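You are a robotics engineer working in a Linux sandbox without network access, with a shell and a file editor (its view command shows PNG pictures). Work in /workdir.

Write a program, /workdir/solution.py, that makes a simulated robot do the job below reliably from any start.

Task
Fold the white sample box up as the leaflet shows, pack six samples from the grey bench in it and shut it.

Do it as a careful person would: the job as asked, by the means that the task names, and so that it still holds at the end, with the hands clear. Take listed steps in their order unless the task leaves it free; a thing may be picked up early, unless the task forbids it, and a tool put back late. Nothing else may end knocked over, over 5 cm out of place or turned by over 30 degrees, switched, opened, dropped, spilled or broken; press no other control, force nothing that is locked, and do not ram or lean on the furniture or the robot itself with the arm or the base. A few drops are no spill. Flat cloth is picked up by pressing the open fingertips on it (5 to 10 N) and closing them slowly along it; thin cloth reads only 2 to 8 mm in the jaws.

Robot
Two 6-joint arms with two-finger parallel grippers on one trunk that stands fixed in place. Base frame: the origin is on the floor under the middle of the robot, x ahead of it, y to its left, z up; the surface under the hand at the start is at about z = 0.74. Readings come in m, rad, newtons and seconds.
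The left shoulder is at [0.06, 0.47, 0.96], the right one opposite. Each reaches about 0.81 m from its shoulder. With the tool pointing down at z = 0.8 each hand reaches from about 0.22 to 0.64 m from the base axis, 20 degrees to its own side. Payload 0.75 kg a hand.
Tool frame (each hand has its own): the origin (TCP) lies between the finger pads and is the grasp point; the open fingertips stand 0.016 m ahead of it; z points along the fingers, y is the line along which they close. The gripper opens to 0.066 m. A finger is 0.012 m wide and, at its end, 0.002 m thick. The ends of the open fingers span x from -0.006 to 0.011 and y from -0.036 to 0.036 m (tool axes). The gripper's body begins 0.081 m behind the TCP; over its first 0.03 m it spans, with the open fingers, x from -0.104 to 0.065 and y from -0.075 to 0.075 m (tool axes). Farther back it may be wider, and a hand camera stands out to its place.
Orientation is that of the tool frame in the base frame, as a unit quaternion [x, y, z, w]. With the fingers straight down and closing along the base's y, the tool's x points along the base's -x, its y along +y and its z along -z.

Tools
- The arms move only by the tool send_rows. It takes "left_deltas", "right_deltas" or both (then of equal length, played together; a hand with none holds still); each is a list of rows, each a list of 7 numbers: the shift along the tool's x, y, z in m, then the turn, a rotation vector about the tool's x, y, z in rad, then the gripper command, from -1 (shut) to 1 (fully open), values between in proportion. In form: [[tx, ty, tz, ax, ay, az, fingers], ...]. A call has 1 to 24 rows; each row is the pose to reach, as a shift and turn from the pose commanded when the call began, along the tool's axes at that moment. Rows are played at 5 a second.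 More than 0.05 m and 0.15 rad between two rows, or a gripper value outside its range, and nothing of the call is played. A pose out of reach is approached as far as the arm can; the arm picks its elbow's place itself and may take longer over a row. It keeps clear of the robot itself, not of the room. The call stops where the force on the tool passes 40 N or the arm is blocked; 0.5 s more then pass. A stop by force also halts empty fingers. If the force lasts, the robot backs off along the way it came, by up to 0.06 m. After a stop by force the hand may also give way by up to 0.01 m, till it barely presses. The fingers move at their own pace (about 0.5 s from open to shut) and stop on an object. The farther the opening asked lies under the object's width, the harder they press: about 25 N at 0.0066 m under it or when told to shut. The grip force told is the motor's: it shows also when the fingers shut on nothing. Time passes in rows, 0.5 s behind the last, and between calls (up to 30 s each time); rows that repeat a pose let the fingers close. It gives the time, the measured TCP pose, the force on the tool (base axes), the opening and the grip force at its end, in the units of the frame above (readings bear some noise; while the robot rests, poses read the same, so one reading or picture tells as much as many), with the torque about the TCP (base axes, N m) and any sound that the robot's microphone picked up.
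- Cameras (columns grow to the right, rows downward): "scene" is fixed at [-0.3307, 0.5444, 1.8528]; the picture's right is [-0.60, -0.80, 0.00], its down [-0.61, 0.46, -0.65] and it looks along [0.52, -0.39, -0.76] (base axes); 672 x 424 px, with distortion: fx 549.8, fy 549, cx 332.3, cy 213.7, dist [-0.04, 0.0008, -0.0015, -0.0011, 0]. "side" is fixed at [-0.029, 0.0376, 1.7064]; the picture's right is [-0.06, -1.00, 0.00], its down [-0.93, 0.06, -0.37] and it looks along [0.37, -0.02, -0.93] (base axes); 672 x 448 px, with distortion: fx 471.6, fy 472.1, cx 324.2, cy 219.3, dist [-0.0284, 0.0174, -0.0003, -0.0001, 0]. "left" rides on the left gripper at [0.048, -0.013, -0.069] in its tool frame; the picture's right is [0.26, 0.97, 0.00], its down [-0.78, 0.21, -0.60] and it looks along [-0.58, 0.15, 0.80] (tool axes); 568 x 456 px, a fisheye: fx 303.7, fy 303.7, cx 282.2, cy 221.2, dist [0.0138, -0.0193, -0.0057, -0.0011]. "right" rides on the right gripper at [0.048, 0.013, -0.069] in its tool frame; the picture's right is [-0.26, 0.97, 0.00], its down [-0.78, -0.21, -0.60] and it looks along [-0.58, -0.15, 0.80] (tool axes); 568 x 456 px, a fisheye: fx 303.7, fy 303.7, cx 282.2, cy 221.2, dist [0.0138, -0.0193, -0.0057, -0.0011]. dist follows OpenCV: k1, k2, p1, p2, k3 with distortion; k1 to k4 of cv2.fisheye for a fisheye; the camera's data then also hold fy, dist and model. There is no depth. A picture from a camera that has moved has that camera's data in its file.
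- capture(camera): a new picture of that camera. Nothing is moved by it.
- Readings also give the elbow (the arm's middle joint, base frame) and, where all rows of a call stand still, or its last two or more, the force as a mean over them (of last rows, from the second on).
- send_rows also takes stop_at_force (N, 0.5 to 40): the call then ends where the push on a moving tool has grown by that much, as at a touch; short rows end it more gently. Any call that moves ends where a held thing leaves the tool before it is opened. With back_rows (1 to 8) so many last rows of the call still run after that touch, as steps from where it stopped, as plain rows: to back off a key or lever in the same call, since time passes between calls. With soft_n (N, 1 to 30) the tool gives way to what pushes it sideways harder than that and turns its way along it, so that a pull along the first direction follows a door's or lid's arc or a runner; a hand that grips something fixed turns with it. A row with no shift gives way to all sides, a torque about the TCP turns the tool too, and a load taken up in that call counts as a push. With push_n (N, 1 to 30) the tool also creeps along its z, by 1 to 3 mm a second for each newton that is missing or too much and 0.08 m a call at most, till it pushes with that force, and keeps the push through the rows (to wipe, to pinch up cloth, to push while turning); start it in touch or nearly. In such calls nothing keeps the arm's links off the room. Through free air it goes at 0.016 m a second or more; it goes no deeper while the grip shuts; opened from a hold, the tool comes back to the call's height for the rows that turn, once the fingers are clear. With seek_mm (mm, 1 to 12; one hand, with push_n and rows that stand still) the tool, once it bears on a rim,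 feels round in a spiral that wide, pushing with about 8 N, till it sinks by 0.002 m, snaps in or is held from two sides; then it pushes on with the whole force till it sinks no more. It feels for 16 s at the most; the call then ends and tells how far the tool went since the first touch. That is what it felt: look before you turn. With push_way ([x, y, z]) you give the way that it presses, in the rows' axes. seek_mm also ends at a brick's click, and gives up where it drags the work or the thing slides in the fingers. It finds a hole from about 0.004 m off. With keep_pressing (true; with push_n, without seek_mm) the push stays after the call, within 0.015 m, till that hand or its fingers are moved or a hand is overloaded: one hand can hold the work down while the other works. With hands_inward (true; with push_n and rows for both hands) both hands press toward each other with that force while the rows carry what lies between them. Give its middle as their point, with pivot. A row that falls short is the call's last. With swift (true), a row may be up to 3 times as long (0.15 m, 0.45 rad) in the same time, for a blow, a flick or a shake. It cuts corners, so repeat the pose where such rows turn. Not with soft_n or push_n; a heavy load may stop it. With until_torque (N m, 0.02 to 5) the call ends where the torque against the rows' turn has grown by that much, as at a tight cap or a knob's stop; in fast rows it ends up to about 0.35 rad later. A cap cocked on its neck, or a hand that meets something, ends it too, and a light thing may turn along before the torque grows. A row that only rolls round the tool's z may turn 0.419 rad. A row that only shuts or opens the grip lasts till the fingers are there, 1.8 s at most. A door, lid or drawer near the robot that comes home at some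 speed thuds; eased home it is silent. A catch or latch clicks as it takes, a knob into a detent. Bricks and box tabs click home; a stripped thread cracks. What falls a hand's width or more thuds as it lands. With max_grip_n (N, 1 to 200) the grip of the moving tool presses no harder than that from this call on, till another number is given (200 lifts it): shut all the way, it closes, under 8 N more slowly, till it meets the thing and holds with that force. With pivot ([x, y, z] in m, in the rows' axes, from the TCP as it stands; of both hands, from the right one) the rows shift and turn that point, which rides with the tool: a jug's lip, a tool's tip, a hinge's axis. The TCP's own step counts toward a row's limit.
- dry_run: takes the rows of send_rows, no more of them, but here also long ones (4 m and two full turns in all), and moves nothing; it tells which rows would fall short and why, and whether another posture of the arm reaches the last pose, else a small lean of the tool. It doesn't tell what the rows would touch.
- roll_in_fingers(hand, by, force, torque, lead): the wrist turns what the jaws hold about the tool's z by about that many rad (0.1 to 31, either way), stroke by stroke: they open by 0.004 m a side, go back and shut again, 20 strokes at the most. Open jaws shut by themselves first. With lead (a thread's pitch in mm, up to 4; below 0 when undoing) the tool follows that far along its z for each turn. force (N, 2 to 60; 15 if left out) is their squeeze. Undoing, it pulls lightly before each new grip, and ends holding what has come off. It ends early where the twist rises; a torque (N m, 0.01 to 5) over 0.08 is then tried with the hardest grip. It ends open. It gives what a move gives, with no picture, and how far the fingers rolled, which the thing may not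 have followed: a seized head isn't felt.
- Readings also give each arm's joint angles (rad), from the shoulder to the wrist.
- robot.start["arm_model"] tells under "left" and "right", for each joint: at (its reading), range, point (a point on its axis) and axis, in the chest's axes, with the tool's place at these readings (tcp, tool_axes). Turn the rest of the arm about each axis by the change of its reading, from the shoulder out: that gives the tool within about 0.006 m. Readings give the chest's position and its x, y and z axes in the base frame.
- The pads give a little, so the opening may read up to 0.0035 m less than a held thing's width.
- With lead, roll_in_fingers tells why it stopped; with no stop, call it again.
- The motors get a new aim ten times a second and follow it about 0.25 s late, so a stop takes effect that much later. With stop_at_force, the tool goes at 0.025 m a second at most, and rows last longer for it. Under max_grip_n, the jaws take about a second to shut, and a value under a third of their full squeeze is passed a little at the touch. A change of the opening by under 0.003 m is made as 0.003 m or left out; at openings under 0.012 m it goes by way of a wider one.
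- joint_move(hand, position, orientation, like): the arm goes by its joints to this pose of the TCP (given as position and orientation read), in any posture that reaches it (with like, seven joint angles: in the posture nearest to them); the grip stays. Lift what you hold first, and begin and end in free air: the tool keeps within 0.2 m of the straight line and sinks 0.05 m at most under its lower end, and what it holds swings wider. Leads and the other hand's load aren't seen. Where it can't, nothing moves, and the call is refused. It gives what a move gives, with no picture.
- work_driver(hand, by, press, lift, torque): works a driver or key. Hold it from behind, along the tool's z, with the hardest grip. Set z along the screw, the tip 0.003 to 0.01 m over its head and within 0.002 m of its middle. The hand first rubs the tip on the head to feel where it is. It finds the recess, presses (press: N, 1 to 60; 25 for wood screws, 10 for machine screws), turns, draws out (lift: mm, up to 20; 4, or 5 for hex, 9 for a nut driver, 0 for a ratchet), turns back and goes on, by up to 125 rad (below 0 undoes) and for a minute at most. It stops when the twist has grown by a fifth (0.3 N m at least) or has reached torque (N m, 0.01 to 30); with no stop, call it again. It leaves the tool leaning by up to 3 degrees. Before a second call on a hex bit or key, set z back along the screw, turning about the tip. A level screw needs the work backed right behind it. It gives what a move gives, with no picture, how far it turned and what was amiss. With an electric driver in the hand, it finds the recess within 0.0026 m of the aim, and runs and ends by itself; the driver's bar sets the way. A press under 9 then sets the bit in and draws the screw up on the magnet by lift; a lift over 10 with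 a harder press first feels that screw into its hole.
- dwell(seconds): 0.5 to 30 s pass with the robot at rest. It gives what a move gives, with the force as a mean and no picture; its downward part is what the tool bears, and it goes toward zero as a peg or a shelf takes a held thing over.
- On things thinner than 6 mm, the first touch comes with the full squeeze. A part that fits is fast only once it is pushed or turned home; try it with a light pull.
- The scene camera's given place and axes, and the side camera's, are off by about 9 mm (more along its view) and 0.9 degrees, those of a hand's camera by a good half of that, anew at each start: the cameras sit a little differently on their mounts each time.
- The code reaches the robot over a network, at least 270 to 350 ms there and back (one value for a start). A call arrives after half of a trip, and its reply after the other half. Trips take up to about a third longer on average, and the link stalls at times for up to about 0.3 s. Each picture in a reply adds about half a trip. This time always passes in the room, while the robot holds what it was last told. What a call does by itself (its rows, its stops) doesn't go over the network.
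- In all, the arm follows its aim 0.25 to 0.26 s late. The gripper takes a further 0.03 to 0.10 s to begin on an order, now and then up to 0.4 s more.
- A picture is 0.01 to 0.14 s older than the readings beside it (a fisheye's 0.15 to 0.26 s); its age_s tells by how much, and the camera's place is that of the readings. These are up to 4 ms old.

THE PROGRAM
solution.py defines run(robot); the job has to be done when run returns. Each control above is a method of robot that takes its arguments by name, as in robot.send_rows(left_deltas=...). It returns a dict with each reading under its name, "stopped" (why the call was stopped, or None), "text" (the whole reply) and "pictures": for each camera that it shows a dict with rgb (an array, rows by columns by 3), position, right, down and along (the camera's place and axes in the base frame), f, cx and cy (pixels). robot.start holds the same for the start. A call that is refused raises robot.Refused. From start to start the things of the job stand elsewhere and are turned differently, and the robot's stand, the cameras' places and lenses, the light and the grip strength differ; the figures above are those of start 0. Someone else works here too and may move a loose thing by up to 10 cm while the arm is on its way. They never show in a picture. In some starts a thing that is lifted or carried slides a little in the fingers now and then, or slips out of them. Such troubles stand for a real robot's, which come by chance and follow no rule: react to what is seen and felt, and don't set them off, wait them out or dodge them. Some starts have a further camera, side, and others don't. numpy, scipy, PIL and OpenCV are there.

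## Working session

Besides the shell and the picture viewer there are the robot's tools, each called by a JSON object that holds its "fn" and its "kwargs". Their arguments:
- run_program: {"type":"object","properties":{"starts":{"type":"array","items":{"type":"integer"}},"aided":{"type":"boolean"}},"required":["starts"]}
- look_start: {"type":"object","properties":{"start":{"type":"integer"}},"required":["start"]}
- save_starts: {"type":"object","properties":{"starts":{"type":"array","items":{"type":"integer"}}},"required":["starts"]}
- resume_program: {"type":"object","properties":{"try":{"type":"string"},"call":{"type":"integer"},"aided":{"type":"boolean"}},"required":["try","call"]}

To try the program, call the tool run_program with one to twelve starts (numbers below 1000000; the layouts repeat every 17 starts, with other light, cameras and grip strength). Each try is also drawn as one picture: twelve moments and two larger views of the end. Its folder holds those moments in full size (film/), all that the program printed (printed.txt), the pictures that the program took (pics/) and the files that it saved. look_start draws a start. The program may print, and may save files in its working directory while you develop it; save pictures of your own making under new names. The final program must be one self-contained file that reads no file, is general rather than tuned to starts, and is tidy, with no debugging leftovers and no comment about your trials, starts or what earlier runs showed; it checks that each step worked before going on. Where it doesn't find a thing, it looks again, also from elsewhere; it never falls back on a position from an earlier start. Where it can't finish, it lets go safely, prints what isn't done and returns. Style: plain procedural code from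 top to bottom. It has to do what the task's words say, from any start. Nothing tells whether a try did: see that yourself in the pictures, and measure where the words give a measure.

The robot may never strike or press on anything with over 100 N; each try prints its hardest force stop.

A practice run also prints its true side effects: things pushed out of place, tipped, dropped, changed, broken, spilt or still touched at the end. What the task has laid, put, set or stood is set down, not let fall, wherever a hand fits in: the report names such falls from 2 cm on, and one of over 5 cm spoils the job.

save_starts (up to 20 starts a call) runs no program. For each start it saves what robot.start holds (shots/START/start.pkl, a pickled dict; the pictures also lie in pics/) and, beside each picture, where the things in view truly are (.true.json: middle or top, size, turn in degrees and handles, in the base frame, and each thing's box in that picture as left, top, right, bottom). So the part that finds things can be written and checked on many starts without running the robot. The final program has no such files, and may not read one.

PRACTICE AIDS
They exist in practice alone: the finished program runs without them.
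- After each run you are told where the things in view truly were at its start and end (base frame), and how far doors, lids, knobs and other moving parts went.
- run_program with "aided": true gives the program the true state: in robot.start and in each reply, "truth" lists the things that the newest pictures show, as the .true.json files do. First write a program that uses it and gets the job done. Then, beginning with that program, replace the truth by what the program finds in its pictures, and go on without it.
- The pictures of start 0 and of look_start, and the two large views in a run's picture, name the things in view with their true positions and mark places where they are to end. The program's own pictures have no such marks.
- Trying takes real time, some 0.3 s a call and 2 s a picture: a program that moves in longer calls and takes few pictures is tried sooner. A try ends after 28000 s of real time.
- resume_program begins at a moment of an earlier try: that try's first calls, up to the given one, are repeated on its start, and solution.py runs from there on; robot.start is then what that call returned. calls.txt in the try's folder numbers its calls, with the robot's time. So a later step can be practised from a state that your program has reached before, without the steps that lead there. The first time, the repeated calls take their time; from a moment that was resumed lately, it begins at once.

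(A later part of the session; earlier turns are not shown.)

```bash
cd /workdir; cat src/a_geom.py src/c_move.py
```

```text
"""Fold the sample box as its leaflet shows, pack the six samples in it and shut it."""
import cv2
import numpy as np
from scipy import ndimage
from scipy.spatial.transform import Rotation

HANDS = ("left", "right")
BENCH = 0.74
CARD = 0.003
MM = 0.001
X, Y, Z = np.eye(3)
S = {}


class Stuck(Exception):
    """A step that could not be finished."""


# ---------------------------------------------------------------- frames

def turn(axis, degrees):
    return Rotation.from_rotvec(np.radians(degrees) * np.asarray(axis, float)).as_matrix()


def frame(R=np.eye(3), p=(0, 0, 0)):
    T = np.eye(4)
    T[:3, :3], T[:3, 3] = R, p
    return T


def inv(T):
    return frame(T[:3, :3].T, -T[:3, :3].T @ T[:3, 3])


def put(T, points):
    return np.asarray(points, float) @ T[:3, :3].T + T[:3, 3]


def unit(v):
    return np.asarray(v, float) / (np.linalg.norm(v, axis=-1, keepdims=True) + 1e-12)


def spin(v):
    return cv2.Rodrigues(np.array(v, float))[0]


def rotvec(R):
    return Rotation.from_matrix(R).as_rotvec()


def small(e):
    """The frame of a rotation vector and a shift."""
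    return frame(spin(e[:3]), e[3:])


def about(point, axis, degrees):
    R = turn(axis, degrees)
    return frame(R, point - R @ point)


def shifted(T, by):
    return frame(T[:3, :3], T[:3, 3] + by)


def blend(A, B, t):
    return frame(A[:3, :3] @ spin(t * rotvec(A[:3, :3].T @ B[:3, :3])), A[:3, 3] * (1 - t) + B[:3, 3] * t)


def twists(T):
    """The six motions of a frame about and along its own axes, as columns (turn, speed at the origin)."""
    axes = T[:3, :3].T
    return np.r_[np.c_[axes, np.cross(T[:3, 3], axes)], np.c_[0 * axes, axes]].T


# ---------------------------------------------------------------- arms

SIGN = {"left": np.array([-1, 1, 1, -1, 1, -1.0]), "right": np.ones(6)}
SHOULDER = {"left": np.array([0.06, 0.47, 0.96]), "right": np.array([0.06, -0.47, 0.96])}
LOW = np.array([-3.05, -1.81, 0.2, -3.05, -1.83, -3.05])
HIGH = np.array([3.05, 1.22, 3.1, 3.05, 2.19, 3.05])
FLANGE = frame([[0, 0, 1], [0, 1, 0], [-1, 0, 0]], [0.1998, 0, 0])
AXES = (Z, Y, Y, X, Y, X)
LINKS = (np.eye(4), frame(turn(Y, -90), [0.06, 0, 0.3]), frame(p=[0.3, 0, 0]), np.eye(4), np.eye(4), FLANGE)
GIVE = np.array([0.012, 0.0038, 0.0044, 0.03, 0.02, 0.05])
TIP = np.array([0.0035, 0, 0.016])
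JAW = 0.066


def chain(hand, q, errors=np.zeros(42)):
    """The frames before each joint and that of the tool; each carries six small errors."""
    T, frames = frame(p=SHOULDER[hand]), []
    for j, angle in enumerate(q * SIGN[hand]):
        T = T @ small(errors[6 * j:6 * j + 6])
        frames.append(T)
        T = T @ frame(spin(AXES[j] * angle)) @ LINKS[j]
    return frames + [T @ small(errors[36:42])]


def joints_for(hand, T, like=None):
    """Joint angles for a tool pose (the nearest stretch if out of reach); the wrist is turned as in `like`."""
    R = T[:3, :3] @ FLANGE[:3, :3].T
    w = T[:3, 3] - R[:, 0] * FLANGE[0, 3] - SHOULDER[hand]
    upper, crook = np.hypot(0.06, 0.3), np.arctan2(0.06, 0.3)
    d = np.clip(np.linalg.norm(w), 0.02, upper + 0.29999)
    waist = np.arctan2(w[1], w[0])
    lift = np.arctan2(np.hypot(w[0], w[1]), w[2]) - np.arccos((upper ** 2 + d * d - 0.09) / (2 * upper * d)) - crook
    elbow = np.pi - np.arccos((upper ** 2 + 0.09 - d * d) / (0.6 * upper)) + crook
    M = (spin(Z * waist) @ spin(Y * (lift + elbow - np.pi / 2))).T @ R
    roll, pitch, twist = np.arctan2(M[1, 0], -M[2, 0]), np.arccos(np.clip(M[0, 0], -1, 1)), np.arctan2(M[0, 1], M[0, 2])
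    q = np.array([waist, lift, elbow, roll, pitch, twist]) * SIGN[hand]
    flipped = q - np.pi * np.sign(q) * [0, 0, 0, 1, 0, 1] - 2 * q * [0, 0, 0, 0, 1, 0]
    return q if like is None or abs(q - like).sum() <= abs(flipped - like).sum() else flipped


def slack(q):
    """How far the joints are from their nearest limit, in rad."""
    return min((q - LOW).min(), (HIGH - q).min())


# ---------------------------------------------------------------- the box (mm, as it lies flat)

def mirrored(points):
    return [(-x, y) for x, y in points[::-1]]


def symmetric(points):
    return points + mirrored(points)


SIDE = [(96.5, -78.5), (141.4, -78.5), (141.4, 78.5), (96.5, 78.5)]
FRONT_EAR = [(99.5, -135.6), (130.1, -135.6), (139.5, -117.1), (139.5, -78.5), (99.5, -78.5)]
BACK_EAR = [(99.5, 78.5), (139.4, 78.5), (139.4, 111), (129.3, 130.8), (99.5, 130.8)]
WING = [(92.5, 133.9), (100.3, 136.7), (109.4, 143.6), (118.4, 155.4), (128.7, 174.6), (128.7, 258.4), (92.5, 272.5)]
# name: parent, a point of the crease, its axis, the outline
PANELS = {
    "base": (None, (0, 0), Z, symmetric([(96.5, -81.5), (96.5, 81.5)])),
    "left side": ("base", (-96.5, 0), Y, mirrored(SIDE)),
    "right side": ("base", (96.5, 0), -Y, SIDE),
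    "left front ear": ("left side", (0, -78.5), -X, mirrored(FRONT_EAR)),
    "right front ear": ("right side", (0, -78.5), -X, FRONT_EAR),
    "left back ear": ("left side", (0, 78.5), X, mirrored(BACK_EAR)),
    "right back ear": ("right side", (0, 78.5), X, BACK_EAR),
    "front wall": ("base", (0, -81.5), -X, symmetric([(97.5, -126.5), (97.5, -81.5)])),
    "wall top": ("front wall", (0, -126.5), -X, symmetric([(94, -133.5), (94, -126.5)])),
    "inner wall": ("wall top", (0, -133.5), -X, symmetric([(90.8, -175.5), (93.6, -133.5)])),
    "back wall": ("base", (0, 81.5), X, symmetric([(96.5, 81.5), (96.5, 126.5)])),
    "lid": ("back wall", (0, 126.5), X, symmetric([(92.5, 126.5), (92.5, 279.5)])),
    "left lid wing": ("lid", (-92.5, 0), Y, mirrored(WING)),
    "right lid wing": ("lid", (92.5, 0), -Y, WING),
    "lid flap": ("lid", (0, 279.5), X, symmetric([(87, 279.5), (75.4, 315.6)])),
}
NAMES = list(PANELS)
FOLDS = NAMES[1:]


def crease(name):
    """A point of the crease and its axis, in the flat blank."""
    _, (x, y), axis, _ = PANELS[name]
    return np.array([x * MM, y * MM, CARD / 2]), axis


def panel_frames(base, angles):
    """Where each panel has carried the flat blank's frame; angles in degrees by name."""
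    frames = {"base": base}
    for name in FOLDS:
        frames[name] = frames[PANELS[name][0]] @ about(*crease(name), angles[name])
    return frames


def hangs_on(name, fold):
    return name is not None and (name == fold or hangs_on(PANELS[name][0], fold))


def rim_points():
    """Points along every panel's outline: panel, place, outward normal, and whether they lie on a crease."""
    rows = []
    for index, name in enumerate(NAMES):
        corners = np.array(PANELS[name][3]) * MM
        creases = [crease(n) for n in FOLDS if name in (n, PANELS[n][0])]
        for a, b in zip(corners, np.roll(corners, -1, 0)):
            length = np.linalg.norm(b - a)
            way = (b - a) / length
            for s in np.linspace(0.0025, length - 0.0025, int(length / 0.005)) if length > 0.008 else []:
                p = np.r_[a + way * s, CARD / 2]
                joined = any(np.linalg.norm(np.cross(p - c, axis)) < 1e-4 for c, axis in creases)
                if name == "inner wall" and p[1] < -0.175:
                    if min(abs(abs(p[0]) - 0.0345), abs(abs(p[0]) - 0.0705)) < 0.003:
                        continue
                    p[1] -= CARD * (0.0345 < abs(p[0]) < 0.0705)
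                rows.append([index, *p, way[1], -way[0], 0, joined])
    rows = np.array(rows)
    return rows[:, 0].astype(int), rows[:, 1:4], rows[:, 4:7], rows[:, 7] > 0


RIM_PANEL, RIM_PLACE, RIM_NORMAL, RIM_CREASE = rim_points()
CARRIES = np.array([[hangs_on(name, fold) for fold in FOLDS] for name in NAMES])


def first_hit(frames, eye, ways, skip=None):
    """For rays from the eye: the distance to the first panel met (inf if none) and its index."""
    best, which = np.full(len(ways), np.inf), np.full(len(ways), -1)
    for index, name in enumerate(NAMES):
        T = frames[name]
        o, d = put(inv(T), eye), ways @ T[:3, :3]
        t = (CARD / 2 - o[2]) / (d[:, 2] + 1e-12)
        at = o[:2] + t[:, None] * d[:, :2]
        corners = np.array(PANELS[name][3]) * MM
        edges = np.roll(corners, -1, 0) - corners
        inside = ((at[:, None, 1] - corners[:, 1]) * edges[:, 0] >= (at[:, None, 0] - corners[:, 0]) * edges[:, 1]).all(1)
        nearer = inside & (t > 0) & (t < best) & (skip != index)
        best[nearer], which[nearer] = t[nearer], index
    return best, which


# ---------------------------------------------------------------- moving

def joint_lags(hand, q):
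    """How far each joint sags under the arm's weight, and how far its friction holds it back, in rad."""
    frames = chain(hand, q)
    points = np.array([frames[1][:3, 3], frames[2][:3, 3], frames[4][:3, 3], put(frames[6], [-0.015, 0, -0.1])])
    weights = np.array([4.0, 6.1, 6.9, 6.1])
    load = np.zeros(6)
    for j, first in ((1, 0), (2, 1), (3, 3), (4, 3)):
        load[j] = np.cross(weights[first:] @ (points[first:] - frames[j][:3, 3]), -Z) @ frames[j][:3, :3] @ AXES[j] * SIGN[hand][j]
    return load * [0, 0.0026, 0.0025, 0.012, 0.012, 0], [0.0035, 0.003, 0.004, 0.002, 0.002, 0.005] + abs(load) * [0, 0.0013, 0.0013, 0, 0, 0]


def note(reply):
    S["reply"] = reply
    for hand in HANDS:
        q = np.delete(reply[hand + "_joint angles"], 2)
        S["q"][hand] = joints_for(hand, frame(chain(hand, q)[-1][:3, :3], reply[hand + "_position"] + S["tcp_fix"][hand] @ chain(hand, q)[-1][:3, :3].T), q)
    return reply


def begin(robot):
    start = robot.start
    S.update(robot=robot, q={}, aim={}, goal={}, drag={}, strain={}, mount={}, tcp_fix={}, opening={})
    begin_estimate()
    for hand in HANDS:
        model = start["arm_model"][hand]
        q = np.delete(model["at"], 2)
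        T = chain(hand, q)[-1]
        S["mount"][hand] = inv(T) @ given_pose(start["pictures"][hand])
        S["tcp_fix"][hand] = (T[:3, 3] - model["tcp"] - start["chest position"]) @ T[:3, :3]
        S["q"][hand], S["goal"][hand], S["opening"][hand] = q, q, JAW
        S["drag"][hand] = S["strain"][hand] = np.zeros(6)
    S["reply"] = start


def solve(hand, T, like):
    """The joint readings at which the tool truly is at T."""
    q = joints_for(hand, T, like)
    for _ in range(3):
        q = joints_for(hand, T @ inv(true_tool(hand, q)) @ chain(hand, q)[-1], q)
    return q


def where(hand):
    return true_tool(hand, S["q"][hand])


def meant(hand):
    return true_tool(hand, S["goal"][hand])


def told(hand, q):
    """The pose to command for joint angles q."""
    return chain(hand, q)[-1] @ frame(p=-S["tcp_fix"][hand])


def swing(hand, T):
    """Go to T by the joints, through free air."""
    q = solve(hand, T, S["goal"][hand])
    aim = told(hand, q)
    note(S["robot"].joint_move(hand=hand, position=aim[:3, 3].tolist(), like=np.insert(q, 2, 0).tolist(),
                               orientation=Rotation.from_matrix(aim[:3, :3]).as_quat().tolist()))
    S["aim"][hand], S["goal"][hand], S["drag"][hand], S["strain"][hand] = aim, q, np.zeros(6), np.zeros(6)


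def between(A, B, step=0.025, degrees=6):
    count = int(max(np.linalg.norm(B[:3, 3] - A[:3, 3]) / step, np.degrees(np.linalg.norm(rotvec(A[:3, :3].T @ B[:3, :3]))) / degrees)) + 1
    return [blend(A, B, (k + 1) / count) for k in range(count)]


def row(T, opening=None, force=None, at=None):
    """One row: the tool's true pose, the jaws' opening, and a force that the hand is to exert at a point."""
    return T, opening, np.zeros(6) if force is None else np.r_[np.cross(put(T, TIP) if at is None else at, force), force]


def command(hand, T, opening, wrench):
    """The pose and grip to command for a row. It leads the joints' sag and friction, and the force asked for."""
    q = solve(hand, T, S["goal"][hand])
    strain = GIVE * SIGN[hand] * [wrench @ twists(F)[:, :3] @ axis for F, axis in zip(chain(hand, q), AXES)]
    S["drag"][hand] = np.clip(S["drag"][hand] + (q + strain - S["goal"][hand] - S["strain"][hand]) / 0.002, -1, 1)
    S["goal"][hand], S["strain"][hand] = q, strain
    S["opening"][hand] = S["opening"][hand] if opening is None else opening
    sag, friction = joint_lags(hand, q)
    return told(hand, q + strain - sag + 0.9 * friction * S["drag"][hand]), np.clip(2 * S["opening"][hand] / JAW - 1, -1, 1)


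def play(paths, **options):
    """Play rows, {hand: [row, ...]}. False if the robot stopped short."""
    steps, last = [], dict(S["aim"])
    for k in range(max(len(path) for path in paths.values())):
        aims = {hand: command(hand, *path[min(k, len(path) - 1)]) for hand, path in paths.items()}
        parts = max(len(between(last[hand], aim, 0.048, 8.4)) for hand, (aim, _) in aims.items())
        steps += [{hand: (blend(last[hand], aim, (i + 1) / parts), grip) for hand, (aim, grip) in aims.items()} for i in range(parts)]
        last = {hand: aim for hand, (aim, _) in aims.items()}
    for first in range(0, len(steps), 24):
        rows = {}
        for hand in paths:
            deltas = [(inv(S["aim"][hand]) @ step[hand][0], step[hand][1]) for step in steps[first:first + 24]]
            rows[hand + "_deltas"] = [[*D[:3, 3].tolist(), *rotvec(D[:3, :3]).tolist(), float(grip)] for D, grip in deltas]
            S["aim"][hand] = steps[first:first + 24][-1][hand][0]
        reply = note(S["robot"].send_rows(**rows, **options))
        if reply["stopped"] or any("out of reach" in key for key in reply):
            for hand in HANDS if reply["stopped"] else paths:
                S["aim"][hand], S["goal"][hand], S["strain"][hand] = told(hand, S["q"][hand]), S["q"][hand], np.zeros(6)
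            return False
    return True


def move(hand, T, opening=None, step=0.025, **options):
    return play({hand: [row(pose, opening) for pose in between(meant(hand), T, step)]}, **options)


def settle(hand, T, within=0.0008, tries=3):
    """Bring the fingertips to T against the joints' friction."""
    for _ in range(tries):
        if np.linalg.norm(put(where(hand), TIP) - put(T, TIP)) < within:
            break
        q = solve(hand, T, S["goal"][hand])
        miss = q - S["q"][hand]
        sag, friction = joint_lags(hand, q)
        lead = joints_for(hand, S["aim"][hand] @ frame(p=S["tcp_fix"][hand]), q) - S["q"][hand] + sag
        way = np.sign(miss) * (abs(miss) > 0.0008)
        lead = np.where(way == 0, lead, way * np.maximum(lead * way, 0.8 * friction))
        aim = told(hand, q - sag + lead)
        delta = inv(S["aim"][hand]) @ aim
        row = np.r_[delta[:3, 3], rotvec(delta[:3, :3]), np.clip(2 * S["opening"][hand] / JAW - 1, -1, 1)].tolist()
        S["aim"][hand], S["goal"][hand], S["drag"][hand] = aim, q, np.clip(lead / friction, -1, 1)
        note(S["robot"].send_rows(**{hand + "_deltas": [row, row]}))


def picture(name):
    return prepare(name, S["robot"].capture(camera=name)["pictures"][name])


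def pose_at(point, along, closing):
    """The tool pose with the middle of its fingertips at a point, its fingers and its jaws in these directions."""
    z = unit(along)
    y = unit(np.asarray(closing, float) - z * np.dot(closing, z))
    R = np.array([np.cross(y, z), y, z]).T
    return frame(R, point - R @ TIP)


def view_pose(hand, target, distance, along, closing):
    """The tool pose whose camera has the target a little above the middle of its picture."""
    R = pose_at(target, along, closing)[:3, :3]
    return frame(R, target - R @ (S["mount"][hand][:3, 3] + distance * unit(S["mount"][hand][:3, :3] @ [0, -0.25, 1])))


def finger_at(point, along, closing, opening):
    """The tool pose with the inner edge of one fingertip at a point; the other finger lies toward `closing`."""
    T = pose_at(point, along, closing)
    return shifted(T, T[:3, 1] * opening / 2)


def flipped(T, stalk):
    """The same grip, turned so that the side with the long camera stalk faces that way."""
    if T[:3, 0] @ stalk <= 0:
        return T
    return pose_at(put(T, TIP), T[:3, 2], -T[:3, 1])


def travel(hand, T, opening=None, height=0.09):
    """Up, across by the joints with the fingertips at least this high, and down to T."""
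    start = meant(hand)
    up, over = (shifted(P, Z * max(0, BENCH + height - put(P, TIP)[2])) for P in (start, T))
    a, b = solve(hand, up, S["goal"][hand]), solve(hand, over, None)
    across = [true_tool(hand, q) for q in np.linspace(a, b, 13)]
    count = max(len(between(P, Q, 0.04 / 12, 7.5 / 12)) for P, Q in zip(across, across[1:]))
    across = [true_tool(hand, q) for q in np.linspace(a, b, count + 1)[1:]]
    across = [shifted(P, Z * max(0, BENCH + height - put(P, TIP)[2])) for P in across]
    rows = [row(P) for P in between(start, up, 0.02)] + [row(P, opening) for P in across + between(over, T, 0.02)]
    if not play({hand: rows}):
        raise Stuck(f"the {hand} hand was stopped on its way")
```

```bash
cd /workdir; cat src/d_job.py
```

```text
# ---------------------------------------------------------------- looking

def look(camera):
    """Take a picture and bring the estimate into line with it."""
    pic = picture(camera)
    result = fit(pic, box_edges, card_step, (12, 8, 5, 3, 3), best_guess(pic))
    if result["good"].sum() > 30:
        accept(result)
    return pic


def on_box(x, y, z=0):
    return put(box_pose(), np.array([x, y, z]) * MM)


def box_way(x, y, z=0):
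    return box_pose()[:3, :3] @ unit([x, y, z])


def own_side(hand):
    return np.sign(SHOULDER[hand][1])


def withdraw(hand):
    travel(hand, pose_at([0.33, 0.33 * own_side(hand), 0.98], -Z, Y))


def survey():
    """Find the blank, and learn from it where the hands and cameras truly are."""
    pics = [prepare(name, pic) for name, pic in S["robot"].start["pictures"].items()]
    for pic in pics:
        if pic["camera"] in HANDS:
            accept(fit(pic, finger_edges, finger_step, (20, 12, 6, 3, 3), noise=1))
    S["x"][SLOT["box"]] = [0, 0, 0, 0.4, 0.2, 0]
    search_box(pics, range(-60, 61, 4))
    for hand in HANDS:
        swing(hand, where(hand))
    withdraw("right")
    for target, along, closing in (((0, 0), (0, 0, -1), Y), ((0, 30), (0, -0.3, -1), X), ((-20, 20), (0.4, 0, -1), X + Y), ((0, 0), (0, -0.2, -1), Y - X)):
        travel("left", view_pose("left", on_box(*target), 0.21, along, closing))
        look("left")
    withdraw("left")
    for along, closing in (((0.3, 0.6, -1), Y - X), ((0.2, 0.7, -1), Y), ((0.3, 0.4, -1), 0.3 * Y - X)):
        travel("right", view_pose("right", on_box(0, -110), 0.25, along, closing))
        look("right")


# ---------------------------------------------------------------- samples

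BODY = np.array([(x, y, z) for z, xs, ys in ((-76, (-22, 22), (-75, 75)), (-69, (65,), (-25, 25)), (-85, (-104,), (-22, 22)))
                 for x in xs for y in ys]) * MM


def room_gap(T):
    """How far the hand's body keeps from the robot's platform and from the leaflet."""
    x, y, z = put(T, BODY).T
    return min(np.maximum(x - 0.18, z - 0.83).min(), np.maximum(0.585 + 0.55 * (z - BENCH) - x, -0.12 - y).min())


def reach_slack(hand, T):
    q = solve(hand, T, None)
    return slack(q) - 20 * np.linalg.norm(true_tool(hand, q)[:3, 3] - T[:3, 3])


def find_samples():
    """All six samples, from as many views as it takes."""
    found = []
    for x, y in ((0.44, -0.12), (0.53, -0.33), (0.54, -0.06), (0.36, -0.08), (0.4, -0.33), (0.62, -0.2), (0.44, 0.02), (0.3, -0.2)):
        target = np.array([x, y, BENCH])
        outward = unit((target - SHOULDER["right"]) * [1, 1, 0])
        travel("right", view_pose("right", target, 0.3, -Z + 0.1 * outward, np.cross(Z, outward)), JAW)
        for T in samples_in(picture("right")):
            found = [F for F in found if np.linalg.norm(F[:3, 3] - T[:3, 3]) > 0.035] + [T]
        if len(found) == 6:
            return found
    raise Stuck(f"I see {len(found)} samples, not six")


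def sample_grip(sample, others):
    """The handiest grip on a sample, as a pose in its frame; None if it is out of reach."""
    best, grip = 0, None
    for yaw in (0, 90, 180, 270):
        for lean in range(-30, 31, 10):
            for roll in (-8, 0, 8):
                R = turn(Z, yaw) @ turn(X, lean) @ turn(Y, roll)
                G = pose_at(Z * 0.008, -R[:, 2], R[:, 0])
                T = sample @ G
                fingers = put(T, [TIP + Y * 0.037, TIP - Y * 0.037])
                free = min([(abs(put(inv(O), fingers))[:, :2] - SAMPLE[:2] / 2).max(1).min() for O in others], default=1)
                score = 100 - abs(lean) / 2 - 2 * abs(roll) - 20 * (yaw % 180 > 0) - 5000 * max(0, 0.01 - free) - 40 * (T[0, 0] > 0)
                if score > best and room_gap(T) > 0.015 and reach_slack("right", T) > 0.08:
                    best, grip = score, G
    return grip


def see_sample(sample):
    """The sample nearest to where this one was, in a new picture; None if there is none about."""
    seen = [T for T in samples_in(picture("right")) if np.linalg.norm(T[:3, 3] - sample[:3, 3]) < 0.03]
    if seen:
        return seen[0] if seen[0][:3, 0] @ sample[:3, 0] > 0 else seen[0] @ frame(turn(Z, 180))


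def holding():
    return 0.038 < S["reply"]["right_width"] < 0.06 and S["reply"]["right_grasp_force"] > 5


def pick(sample, others):
    """Take a sample with the right hand. Gives the grip, or None if that failed."""
    grip = sample_grip(sample, others)
    if grip is None:
        towards = unit((SHOULDER["right"] - sample[:3, 3]) * [1, 1, 0])
        T = pose_at(sample[:3, 3] + Z * (SAMPLE[2] + 0.004), -towards - Z, np.cross(-towards, -Z))
        travel("right", shifted(T, Z * 0.015), 0.016)
        slide({"right": T}, frame(p=towards * 0.08), 7)
        return None
    travel("right", shifted(sample @ grip, Z * 0.06), JAW, 0.07)
    sample = see_sample(sample)
    if sample is None:
        return None
    T = sample @ grip
    rows = [row(P) for P in between(meant("right"), shifted(T, Z * 0.025), 0.015) + between(shifted(T, Z * 0.025), T, 0.008)]
    play({"right": rows + [row(T)] + [row(T, 0)] * 4})
    if holding():
        return grip
    play({"right": [row(meant("right"), JAW)] * 2})


def set_down(T, height):
    """Carry the held sample to a tool pose and let go. False if it was lost on the way."""
    travel("right", shifted(T, Z * 0.012), height=height)
    held, width = holding(), S["reply"]["right_width"]
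    if held:
        play({"right": [row(shifted(T, Z * 0.005)), row(T), row(T, force=-3 * Z), row(T, force=-3 * Z)] + [row(T, min(JAW, width + 0.01))] * 3})
    return held


def clear_bench():
    """Put the samples aside, so that the box can come to where both hands reach it."""
    samples = find_samples()
    spots = [frame(turn(Z, 0), [x, y, BENCH]) for y in (-0.375, -0.295) for x in (0.59, 0.51, 0.43, 0.35)]
    for _ in range(20):
        samples.sort(key=lambda T: np.linalg.norm(T[:3, 3] - [0.4, -0.35, BENCH]))
        todo = [T for T in samples if T[1, 3] > -0.28]
        if not todo:
            return
        sample, others = todo[0], [T for T in samples if T is not todo[0]]
        grip = pick(sample, others)
        if grip is not None:
            places = [spot @ frame(turn(Z, yaw)) for spot in spots for yaw in (0, 180, 90, 270)
                      if all(np.linalg.norm(spot[:3, 3] - T[:3, 3]) > 0.072 for T in others)]
            place = next(P for P in places if reach_slack("right", P @ grip) > 0.1 and (P @ grip)[0, 0] < 0.5)
            if set_down(place @ grip, 0.045):
                samples = others + [place]
                continue
        samples = find_samples()
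    raise Stuck("the samples could not be put aside")


# ---------------------------------------------------------------- holding and sliding the box

def slide(poses, motion, press):
    """Press fingertips on something, {hand: pose}, and carry them through a motion along the bench."""
    count = max(len(between(T, motion @ T, 0.012, 2.5)) for T in poses.values())
    paths = {}
    for hand, A in poses.items():
        B = motion @ A
        way = unit(B[:3, 3] - A[:3, 3])
        rows = [row(blend(meant(hand), A, t)) for t in (0.3, 0.55, 0.75, 0.9, 1)] + [row(A, force=-Z * press * k) for k in (0.5, 1, 1)]
        rows += [row(blend(A, B, t), force=(0.4 * way - Z) * press) for t in np.linspace(0, 1, count + 1)[1:]]
        paths[hand] = rows + [row(B, force=-Z * press)] * 2 + [row(shifted(B, Z * up)) for up in (0, 0.01, 0.025)]
    play(paths)


def pin_pose(hand, x, y, lean):
    side = own_side(hand)
    return pose_at(on_box(x, y, 3 + 5 * np.sin(np.radians(lean))), turn(box_way(-side, 0), lean) @ -Z, box_way(side, 0))


def pin(hand, x, y, lean=30, press=18):
    """Hold the card down with both fingertips."""
    travel(hand, shifted(pin_pose(hand, x, y, lean), Z * 0.02), 0.06)
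    look(hand)
    T = pin_pose(hand, x, y, lean)
    play({hand: [row(P) for P in between(meant(hand), T, 0.006)] + [row(T, force=-Z * press * k) for k in (0.3, 0.6, 1)]})


def unpin(hand):
    T = meant(hand)
    play({hand: [row(T, force=-Z * 8), row(T)] + [row(shifted(T, Z * up)) for up in (0.008, 0.02)]})


def shift_box(hand, x, y):
    """Slide the box square to the robot, with its base's middle at x, y. Turning it takes both hands."""
    for _ in range(6):
        travel(hand, shifted(pin_pose(hand, 0, 0, 20), Z * 0.04), JAW)
        look(hand)
        centre, askew = on_box(0, 0), abs(S["x"][SLOT["box"]][2]) > np.radians(2.5)
        if not askew and np.linalg.norm(centre[:2] - [x, y]) < 0.008:
            return
        if askew and centre[1] < 0.115:
            poses = {"left": pin_pose("left", 0, 190, 15), "right": pin_pose("right", 0, -10, 30)}
            for each, T in poses.items():
                travel(each, shifted(T, Z * 0.03), JAW)
            goal = frame(p=[x, y, BENCH])
        else:
            poses = {hand: pin_pose(hand, 0, 0, 20)}
            goal = frame(box_pose()[:3, :3], [min(x, centre[0]) if askew else x, y, BENCH])
        slide(poses, goal @ inv(box_pose()), 10)
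        S["x"][SLOT["box"]] = [0, 0, rotvec(goal[:3, :3])[2], *goal[:2, 3], 0]
        forget_box(0.008, 3)
        for each in set(poses) - {hand}:
            withdraw(each)
    raise Stuck("the box would not slide")


# ---------------------------------------------------------------- flaps that lie flat

# name: the crease's point to work at, the way out to the free edge, the flap's depth
FLAPS = {"left side": ((-96.5, 40), (-1, 0), 45), "right side": ((96.5, 40), (1, 0), 45), "front wall": ((0, -81.5), (0, -1), 94),
         "left lid wing": ((-92.5, 230), (-1, 0), 36.2), "right lid wing": ((92.5, 230), (1, 0), 36.2), "lid flap": ((0, 279.5), (0, 1), 36.1)}


def ray(out, degrees):
    """The direction that many degrees up and over from `out`."""
    return out * np.cos(np.radians(degrees)) + Z * np.sin(np.radians(degrees))


def set_fold(name, degrees, spread):
    S["x"][fold_slot(name)] = np.radians(degrees)
    loosen(fold_slot(name), np.radians(spread))


def pinch_up(hand, name, top, squeeze, lean):
    """One fingertip holds the card down behind the crease, the other pinches the edge up. True if it held."""
    point, way, depth = FLAPS[name]

    def pinch(angle, gap=0.0, press=0.0, share=0.0, up=0.0, lift=0.0, opening=None):
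        out, origin = box_way(*way), on_box(*point, 1.5 + lift + 5 * np.sin(np.radians(lean)))
        edge = origin + (ray(out, angle) * (depth + gap) + ray(out, angle - 90) * 1.5) * MM
        inner = origin + (out * (depth - 59) + Z * (up + 1.5 + 2 * np.sin(np.radians(0.7 * angle)))) * MM
        crease_way = np.cross(out, Z)
        away = crease_way * np.sign(crease_way @ (origin - SHOULDER[hand]))
        down = np.cross(unit(edge - inner), crease_way)
        along = down * np.cos(np.radians(lean)) + away * np.sin(np.radians(lean))
        T = flipped(pose_at((edge + inner) / 2, along, edge - inner), away)
        return row(T, np.linalg.norm(edge - inner) if opening is None else opening, -(Z + 0.13 * out) * press, inner + share * (edge - inner))

    travel(hand, *pinch(0, 4, lift=30)[:2], height=0.06)
    look(hand)
    hover = pinch(0, 4, up=2, lift=5)[0]
    move(hand, hover, step=0.01)
    settle(hand, hover)
    play({hand: [pinch(0, 4, up=2, lift=2), pinch(0, 4, up=2)] + [pinch(0, gap, 5, 1, up) for gap, up in ((4, 2), (4, 2), (2, 1), (0, 1), (-1, 1))]})
    play({hand: [pinch(0, 0, press, 0.3, opening=S["opening"][hand]) for press in (18, 27)] + [pinch(0, 0, 27, 0.3, opening=0)] * 2}, max_grip_n=squeeze)
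    width, held = S["reply"][hand + "_width"], True
    for first, last in ((0, 25), (25, top)):
        held = held and play({hand: [pinch(angle, 0, 27, opening=0) for angle in np.linspace(first, last, 11)[1:]]})
        held = held and S["reply"][hand + "_grasp_force"] > 4 and S["reply"][hand + "_width"] > max(0.03, width - 0.012)
        tell(f"pinch {last}", hand)
    if held:
        play({hand: [pinch(angle, 0, 20, opening=0) for angle in np.linspace(top, top / 2, 5)[1:]]
              + [pinch(top / 2, 6, press) for press in (8, 3, 0)] + [pinch(top / 2, 6, lift=5)]})
    T = meant(hand)
    move(hand, shifted(T, -T[:3, 2] * 0.03), step=0.012, max_grip_n=200)
    set_fold(name, *((0.6 * (top - 13), 5) if held else (fold_angles()[name], 4)))
    forget_box(0.004, 1)
    return held


def rub_up(hand, name, top, push):
    """Press one fingertip on the edge of a flat flap and carry it upward, turning the hand with it."""
    point, way, depth = FLAPS[name]
    opening = 0.064

    def rub(angle, gap=0.0, lift=0.0, force=0.0, down=0.0):
        out = box_way(*way)
        tip = on_box(*point, 1.6 + lift) + (ray(out, angle) * depth + ray(out, angle - 90) * 1.5 + out * gap) * MM
        T = flipped(finger_at(tip, ray(out, 265 + angle), -out, opening), tip - SHOULDER[hand] + 0.3 * X)
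        return row(T, opening, -ray(out, angle) * force + ray(out, angle + 90) * min(angle / 12, 1) * 150 / depth * (force > 0) - Z * down, tip)

    travel(hand, *rub(0, 4, 30)[:2], height=0.06)
    look(hand)
    hover = rub(0, 3, 5)[0]
    move(hand, hover, step=0.01)
    settle(hand, hover)
    rows = [rub(0, 3, 2), rub(0, 3), rub(0, 3, down=4), rub(0, 3, down=4)] + [rub(0, 0, 0, push * k, 3) for k in (0.3, 0.6, 1, 1, 1)]
    play({hand: rows + [rub(0, 0, 0, push, down) for down in (11, 22, 22, 22)]})
    play({hand: [rub(0, 0, 0, push, down) for down in (11, 4, 0)] + [rub(angle, force=push) for angle in np.linspace(0, top, 15)[1:]]})
    tell(f"rub {top}", hand)
    play({hand: [rub(0.8 * top, force=push), rub(0.6 * top, force=push), rub(0.5 * top, 3), rub(0.4 * top, 8), rub(0.4 * top, 10, 20)]})
    set_fold(name, 0.6 * (top - 13), 8)
    tell("rest", hand)


def lift_edge(hand, name, top=46):
    """Start the fold of a flap that lies flat."""
    for squeeze, lean in ((14, 12), (15, 0), (12, 12), (16, 12), (13, 0)) * 3:
        if pinch_up(hand, name, top, squeeze, lean):
            return
    raise Stuck(f"the {name} would not come up")


def press_over(hand, name, stalk, top):
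    """Push a started flap over with the inner face of one finger."""
    point, way, depth = FLAPS[name]
    opening = 0.025

    def push(angle, force=0.0, gap=0.0):
        out, origin = box_way(*way), on_box(*point, 1.5)
        reach = np.interp(angle, [70, 100], [min(12, depth * np.sin(np.radians(first)) - 5), 11])
        tip = origin + (ray(out, angle) * depth + ray(out, angle - 90) * 1.5 - ray(out, max(angle, 85)) * reach + out * gap) * MM
        return row(flipped(finger_at(tip, -Z, -out, opening), stalk), opening, ray(out, max(angle, 45) + 90) * force, tip)

    first = fold_angles()[name]
    travel(hand, shifted(push(first, gap=6)[0], Z * 0.04), opening)
    look(hand)
    first = fold_angles()[name]
    rows = [row(P) for P in between(meant(hand), push(first, gap=6)[0], 0.01)] + [push(first, gap=6), push(first, gap=2)]
    play({hand: rows + [push(angle, min(6, 3 + (angle - first) / 4)) for angle in np.arange(first, 90, 6)]})
    tell("upright", hand)
    play({hand: [push(angle, 5) for angle in np.linspace(90, 135, 10)]})
    for angle, force in ((145, 6), (152, 8), (158, 10), (163, 13), (top, 16)):
        play({hand: [push(angle, force)] * 2})
        tell(f"over {angle} {force}", hand)
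    picture(hand)
    rest = 0.6 * (top - 13)
    play({hand: [push(angle, 5 * (angle - rest) / (top - rest)) for angle in np.linspace(top, rest - 10, 10)]})
    set_fold(name, rest, 8)
    forget_box(0.001, 0.5)
    move(hand, shifted(meant(hand), Z * 0.04), step=0.015)
    tell("rest", hand)


# ---------------------------------------------------------------- ears and the double front wall

# corners of the last 28 mm of a finger
FINGER = np.array([(3.5 + way * (5 + 0.34 * back), -thick, 16 - back) for back in (0, 28) for way in (-1, 1) for thick in (0.087 * back, 1.5 + 0.45 * back)]) * MM


def on_panel(name, point, **changes):
    """A point of the flat blank (mm) on this panel, and the panel's axes, with some folds at other angles."""
    T = panel_frames(box_pose(), dict(fold_angles(), **{key.replace("_", " "): angle for key, angle in changes.items()}))[name]
    return put(T, np.array(point) * MM), T[:3, :3]


def sweep_ear(hand, name, top=160):
    """Swing an ear in with one fingertip, low down, so that the side stays as it is."""
    across, along = (1 if "right" in name else -1), (1 if "back" in name else -1)
    opening, fingers = 0.05, turn(box_way(-own_side(hand), 0), 22) @ -Z

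    def push(angle, force=0.0, gap=0.0):
        spot, axes = on_panel(name, (across * 110, along * 123, 0), **{name: angle})
        T = finger_at(spot, fingers, box_way(-across, 0), opening)
        corners = put(T, FINGER - Y * opening / 2)
        return row(flipped(shifted(T, -axes[:, 2] * (((corners - spot) @ axes[:, 2]).max() + gap)), -own_side(hand) * Y), opening, axes[:, 2] * force)

    travel(hand, shifted(push(fold_angles()[name], gap=0.02)[0], Z * 0.045), opening)
    look(hand)
    first = fold_angles()[name]
    rows = [row(P) for P in between(meant(hand), push(first, gap=0.02)[0], 0.012)] + [push(first, gap=0.01)]
    play({hand: rows + [push(angle, 1.5) for angle in np.arange(first, 60, 8)]})
    tell(f"{name} 60", hand)
    play({hand: [push(angle, 1.5) for angle in np.linspace(60, top, 12)] + [push(top, 1.5)]})
    tell(f"{name} {top}", hand)
    play({hand: [push(angle) for angle in np.linspace(top, 85, 5)] + [row(shifted(push(75)[0], Z * up)) for up in (0.015, 0.04)]})
    set_fold(name, 0.6 * (top - 13), 8)
    tell("rest", hand)


def roll_front(hand):
    """Raise the front wall and roll the inner wall over the ears with the leading finger, till the jaws pinch both."""
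    out = box_way(0, -1)
    outside = on_box(0, -83.5) @ out

    def push(front, roll, force=0.0, gap=0.0, pinch=0.0):
        angle, top = front + roll, np.clip(roll - 13, roll / 2, 90)
        edge, axes = on_panel("inner wall", (0, -175.5, 0), front_wall=front, wall_top=top, inner_wall=roll - top)
        lean = np.interp(angle, [30, 90], [32, 0])
        slope = max(angle, 114 - lean)
        reach = min(0.01, (edge[2] - BENCH - 0.003) / max(0.1, np.sin(np.radians(min(slope, 90)))))
        tip = edge - ray(out, slope) * reach + out * gap - axes[:, 2] * np.interp(angle, [180, 240], [0.001, 0])
        opening = np.clip(outside - tip @ out + np.interp(angle, [150, 180, 210], [0.015, 0.006, 0]) - pinch, 0, JAW) * (angle > 130)
        T = flipped(finger_at(tip, ray(out, 270 - lean), out, opening), X)
        return row(T, opening, ray(out, 180 + front - np.interp(angle, [30, 90], [30, 0])) * force, tip)

    def along(*stops):
        return [push(*stop, 4) for a, b in zip(stops, stops[1:]) for stop in np.linspace(a, b, int(np.ptp([sum(a), sum(b)]) / 6) + 2)[1:]]

    angles = fold_angles()
    front, roll = angles["front wall"], angles["wall top"] + angles["inner wall"]
    travel(hand, shifted(push(front, roll, gap=0.008)[0], Z * 0.03), 0)
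    look(hand)
    angles = fold_angles()
    front, roll = angles["front wall"], angles["wall top"] + angles["inner wall"]
    rows = [row(P) for P in between(meant(hand), push(front, roll, gap=0.008)[0], 0.008)] + [push(front, roll, gap=gap) for gap in (0.008, 0.004, 0)]
    play({hand: rows + [push(front, roll, 4)] + along((front, roll), (35, 22))})
    tell("scooped", hand)
    stops = (35, 22), (40, 60), (50, 85), (70, 85), (87, 85), (89, 110), (90, 135), (90, 160), (90, 180)
    for pair in zip(stops, stops[1:]):
        play({hand: along(*pair)})
        tell(f"at {pair[1]}", hand)
        picture(hand)
    play({hand: [push(90, 180, 5, pinch=0.01)] * 3})
    tell("pinch", hand)
    play({hand: [push(90, 180, force, pinch=0.01) for force in (10, 15, 20, 20)]})
    tell("down", hand)
    play({hand: [push(90, 180, 5, pinch=0.01), push(90, 180, 0, pinch=0.01)] + [row(push(90, 180)[0], 0.025)] * 3})
    tell("open", hand)
    move(hand, shifted(meant(hand), Z * 0.06), step=0.015)
    for name in ("front wall", "wall top", "inner wall", "left side", "right side", "left front ear", "right front ear"):
        set_fold(name, 90, 2)
    look(hand)
    tell("rest", hand)
```

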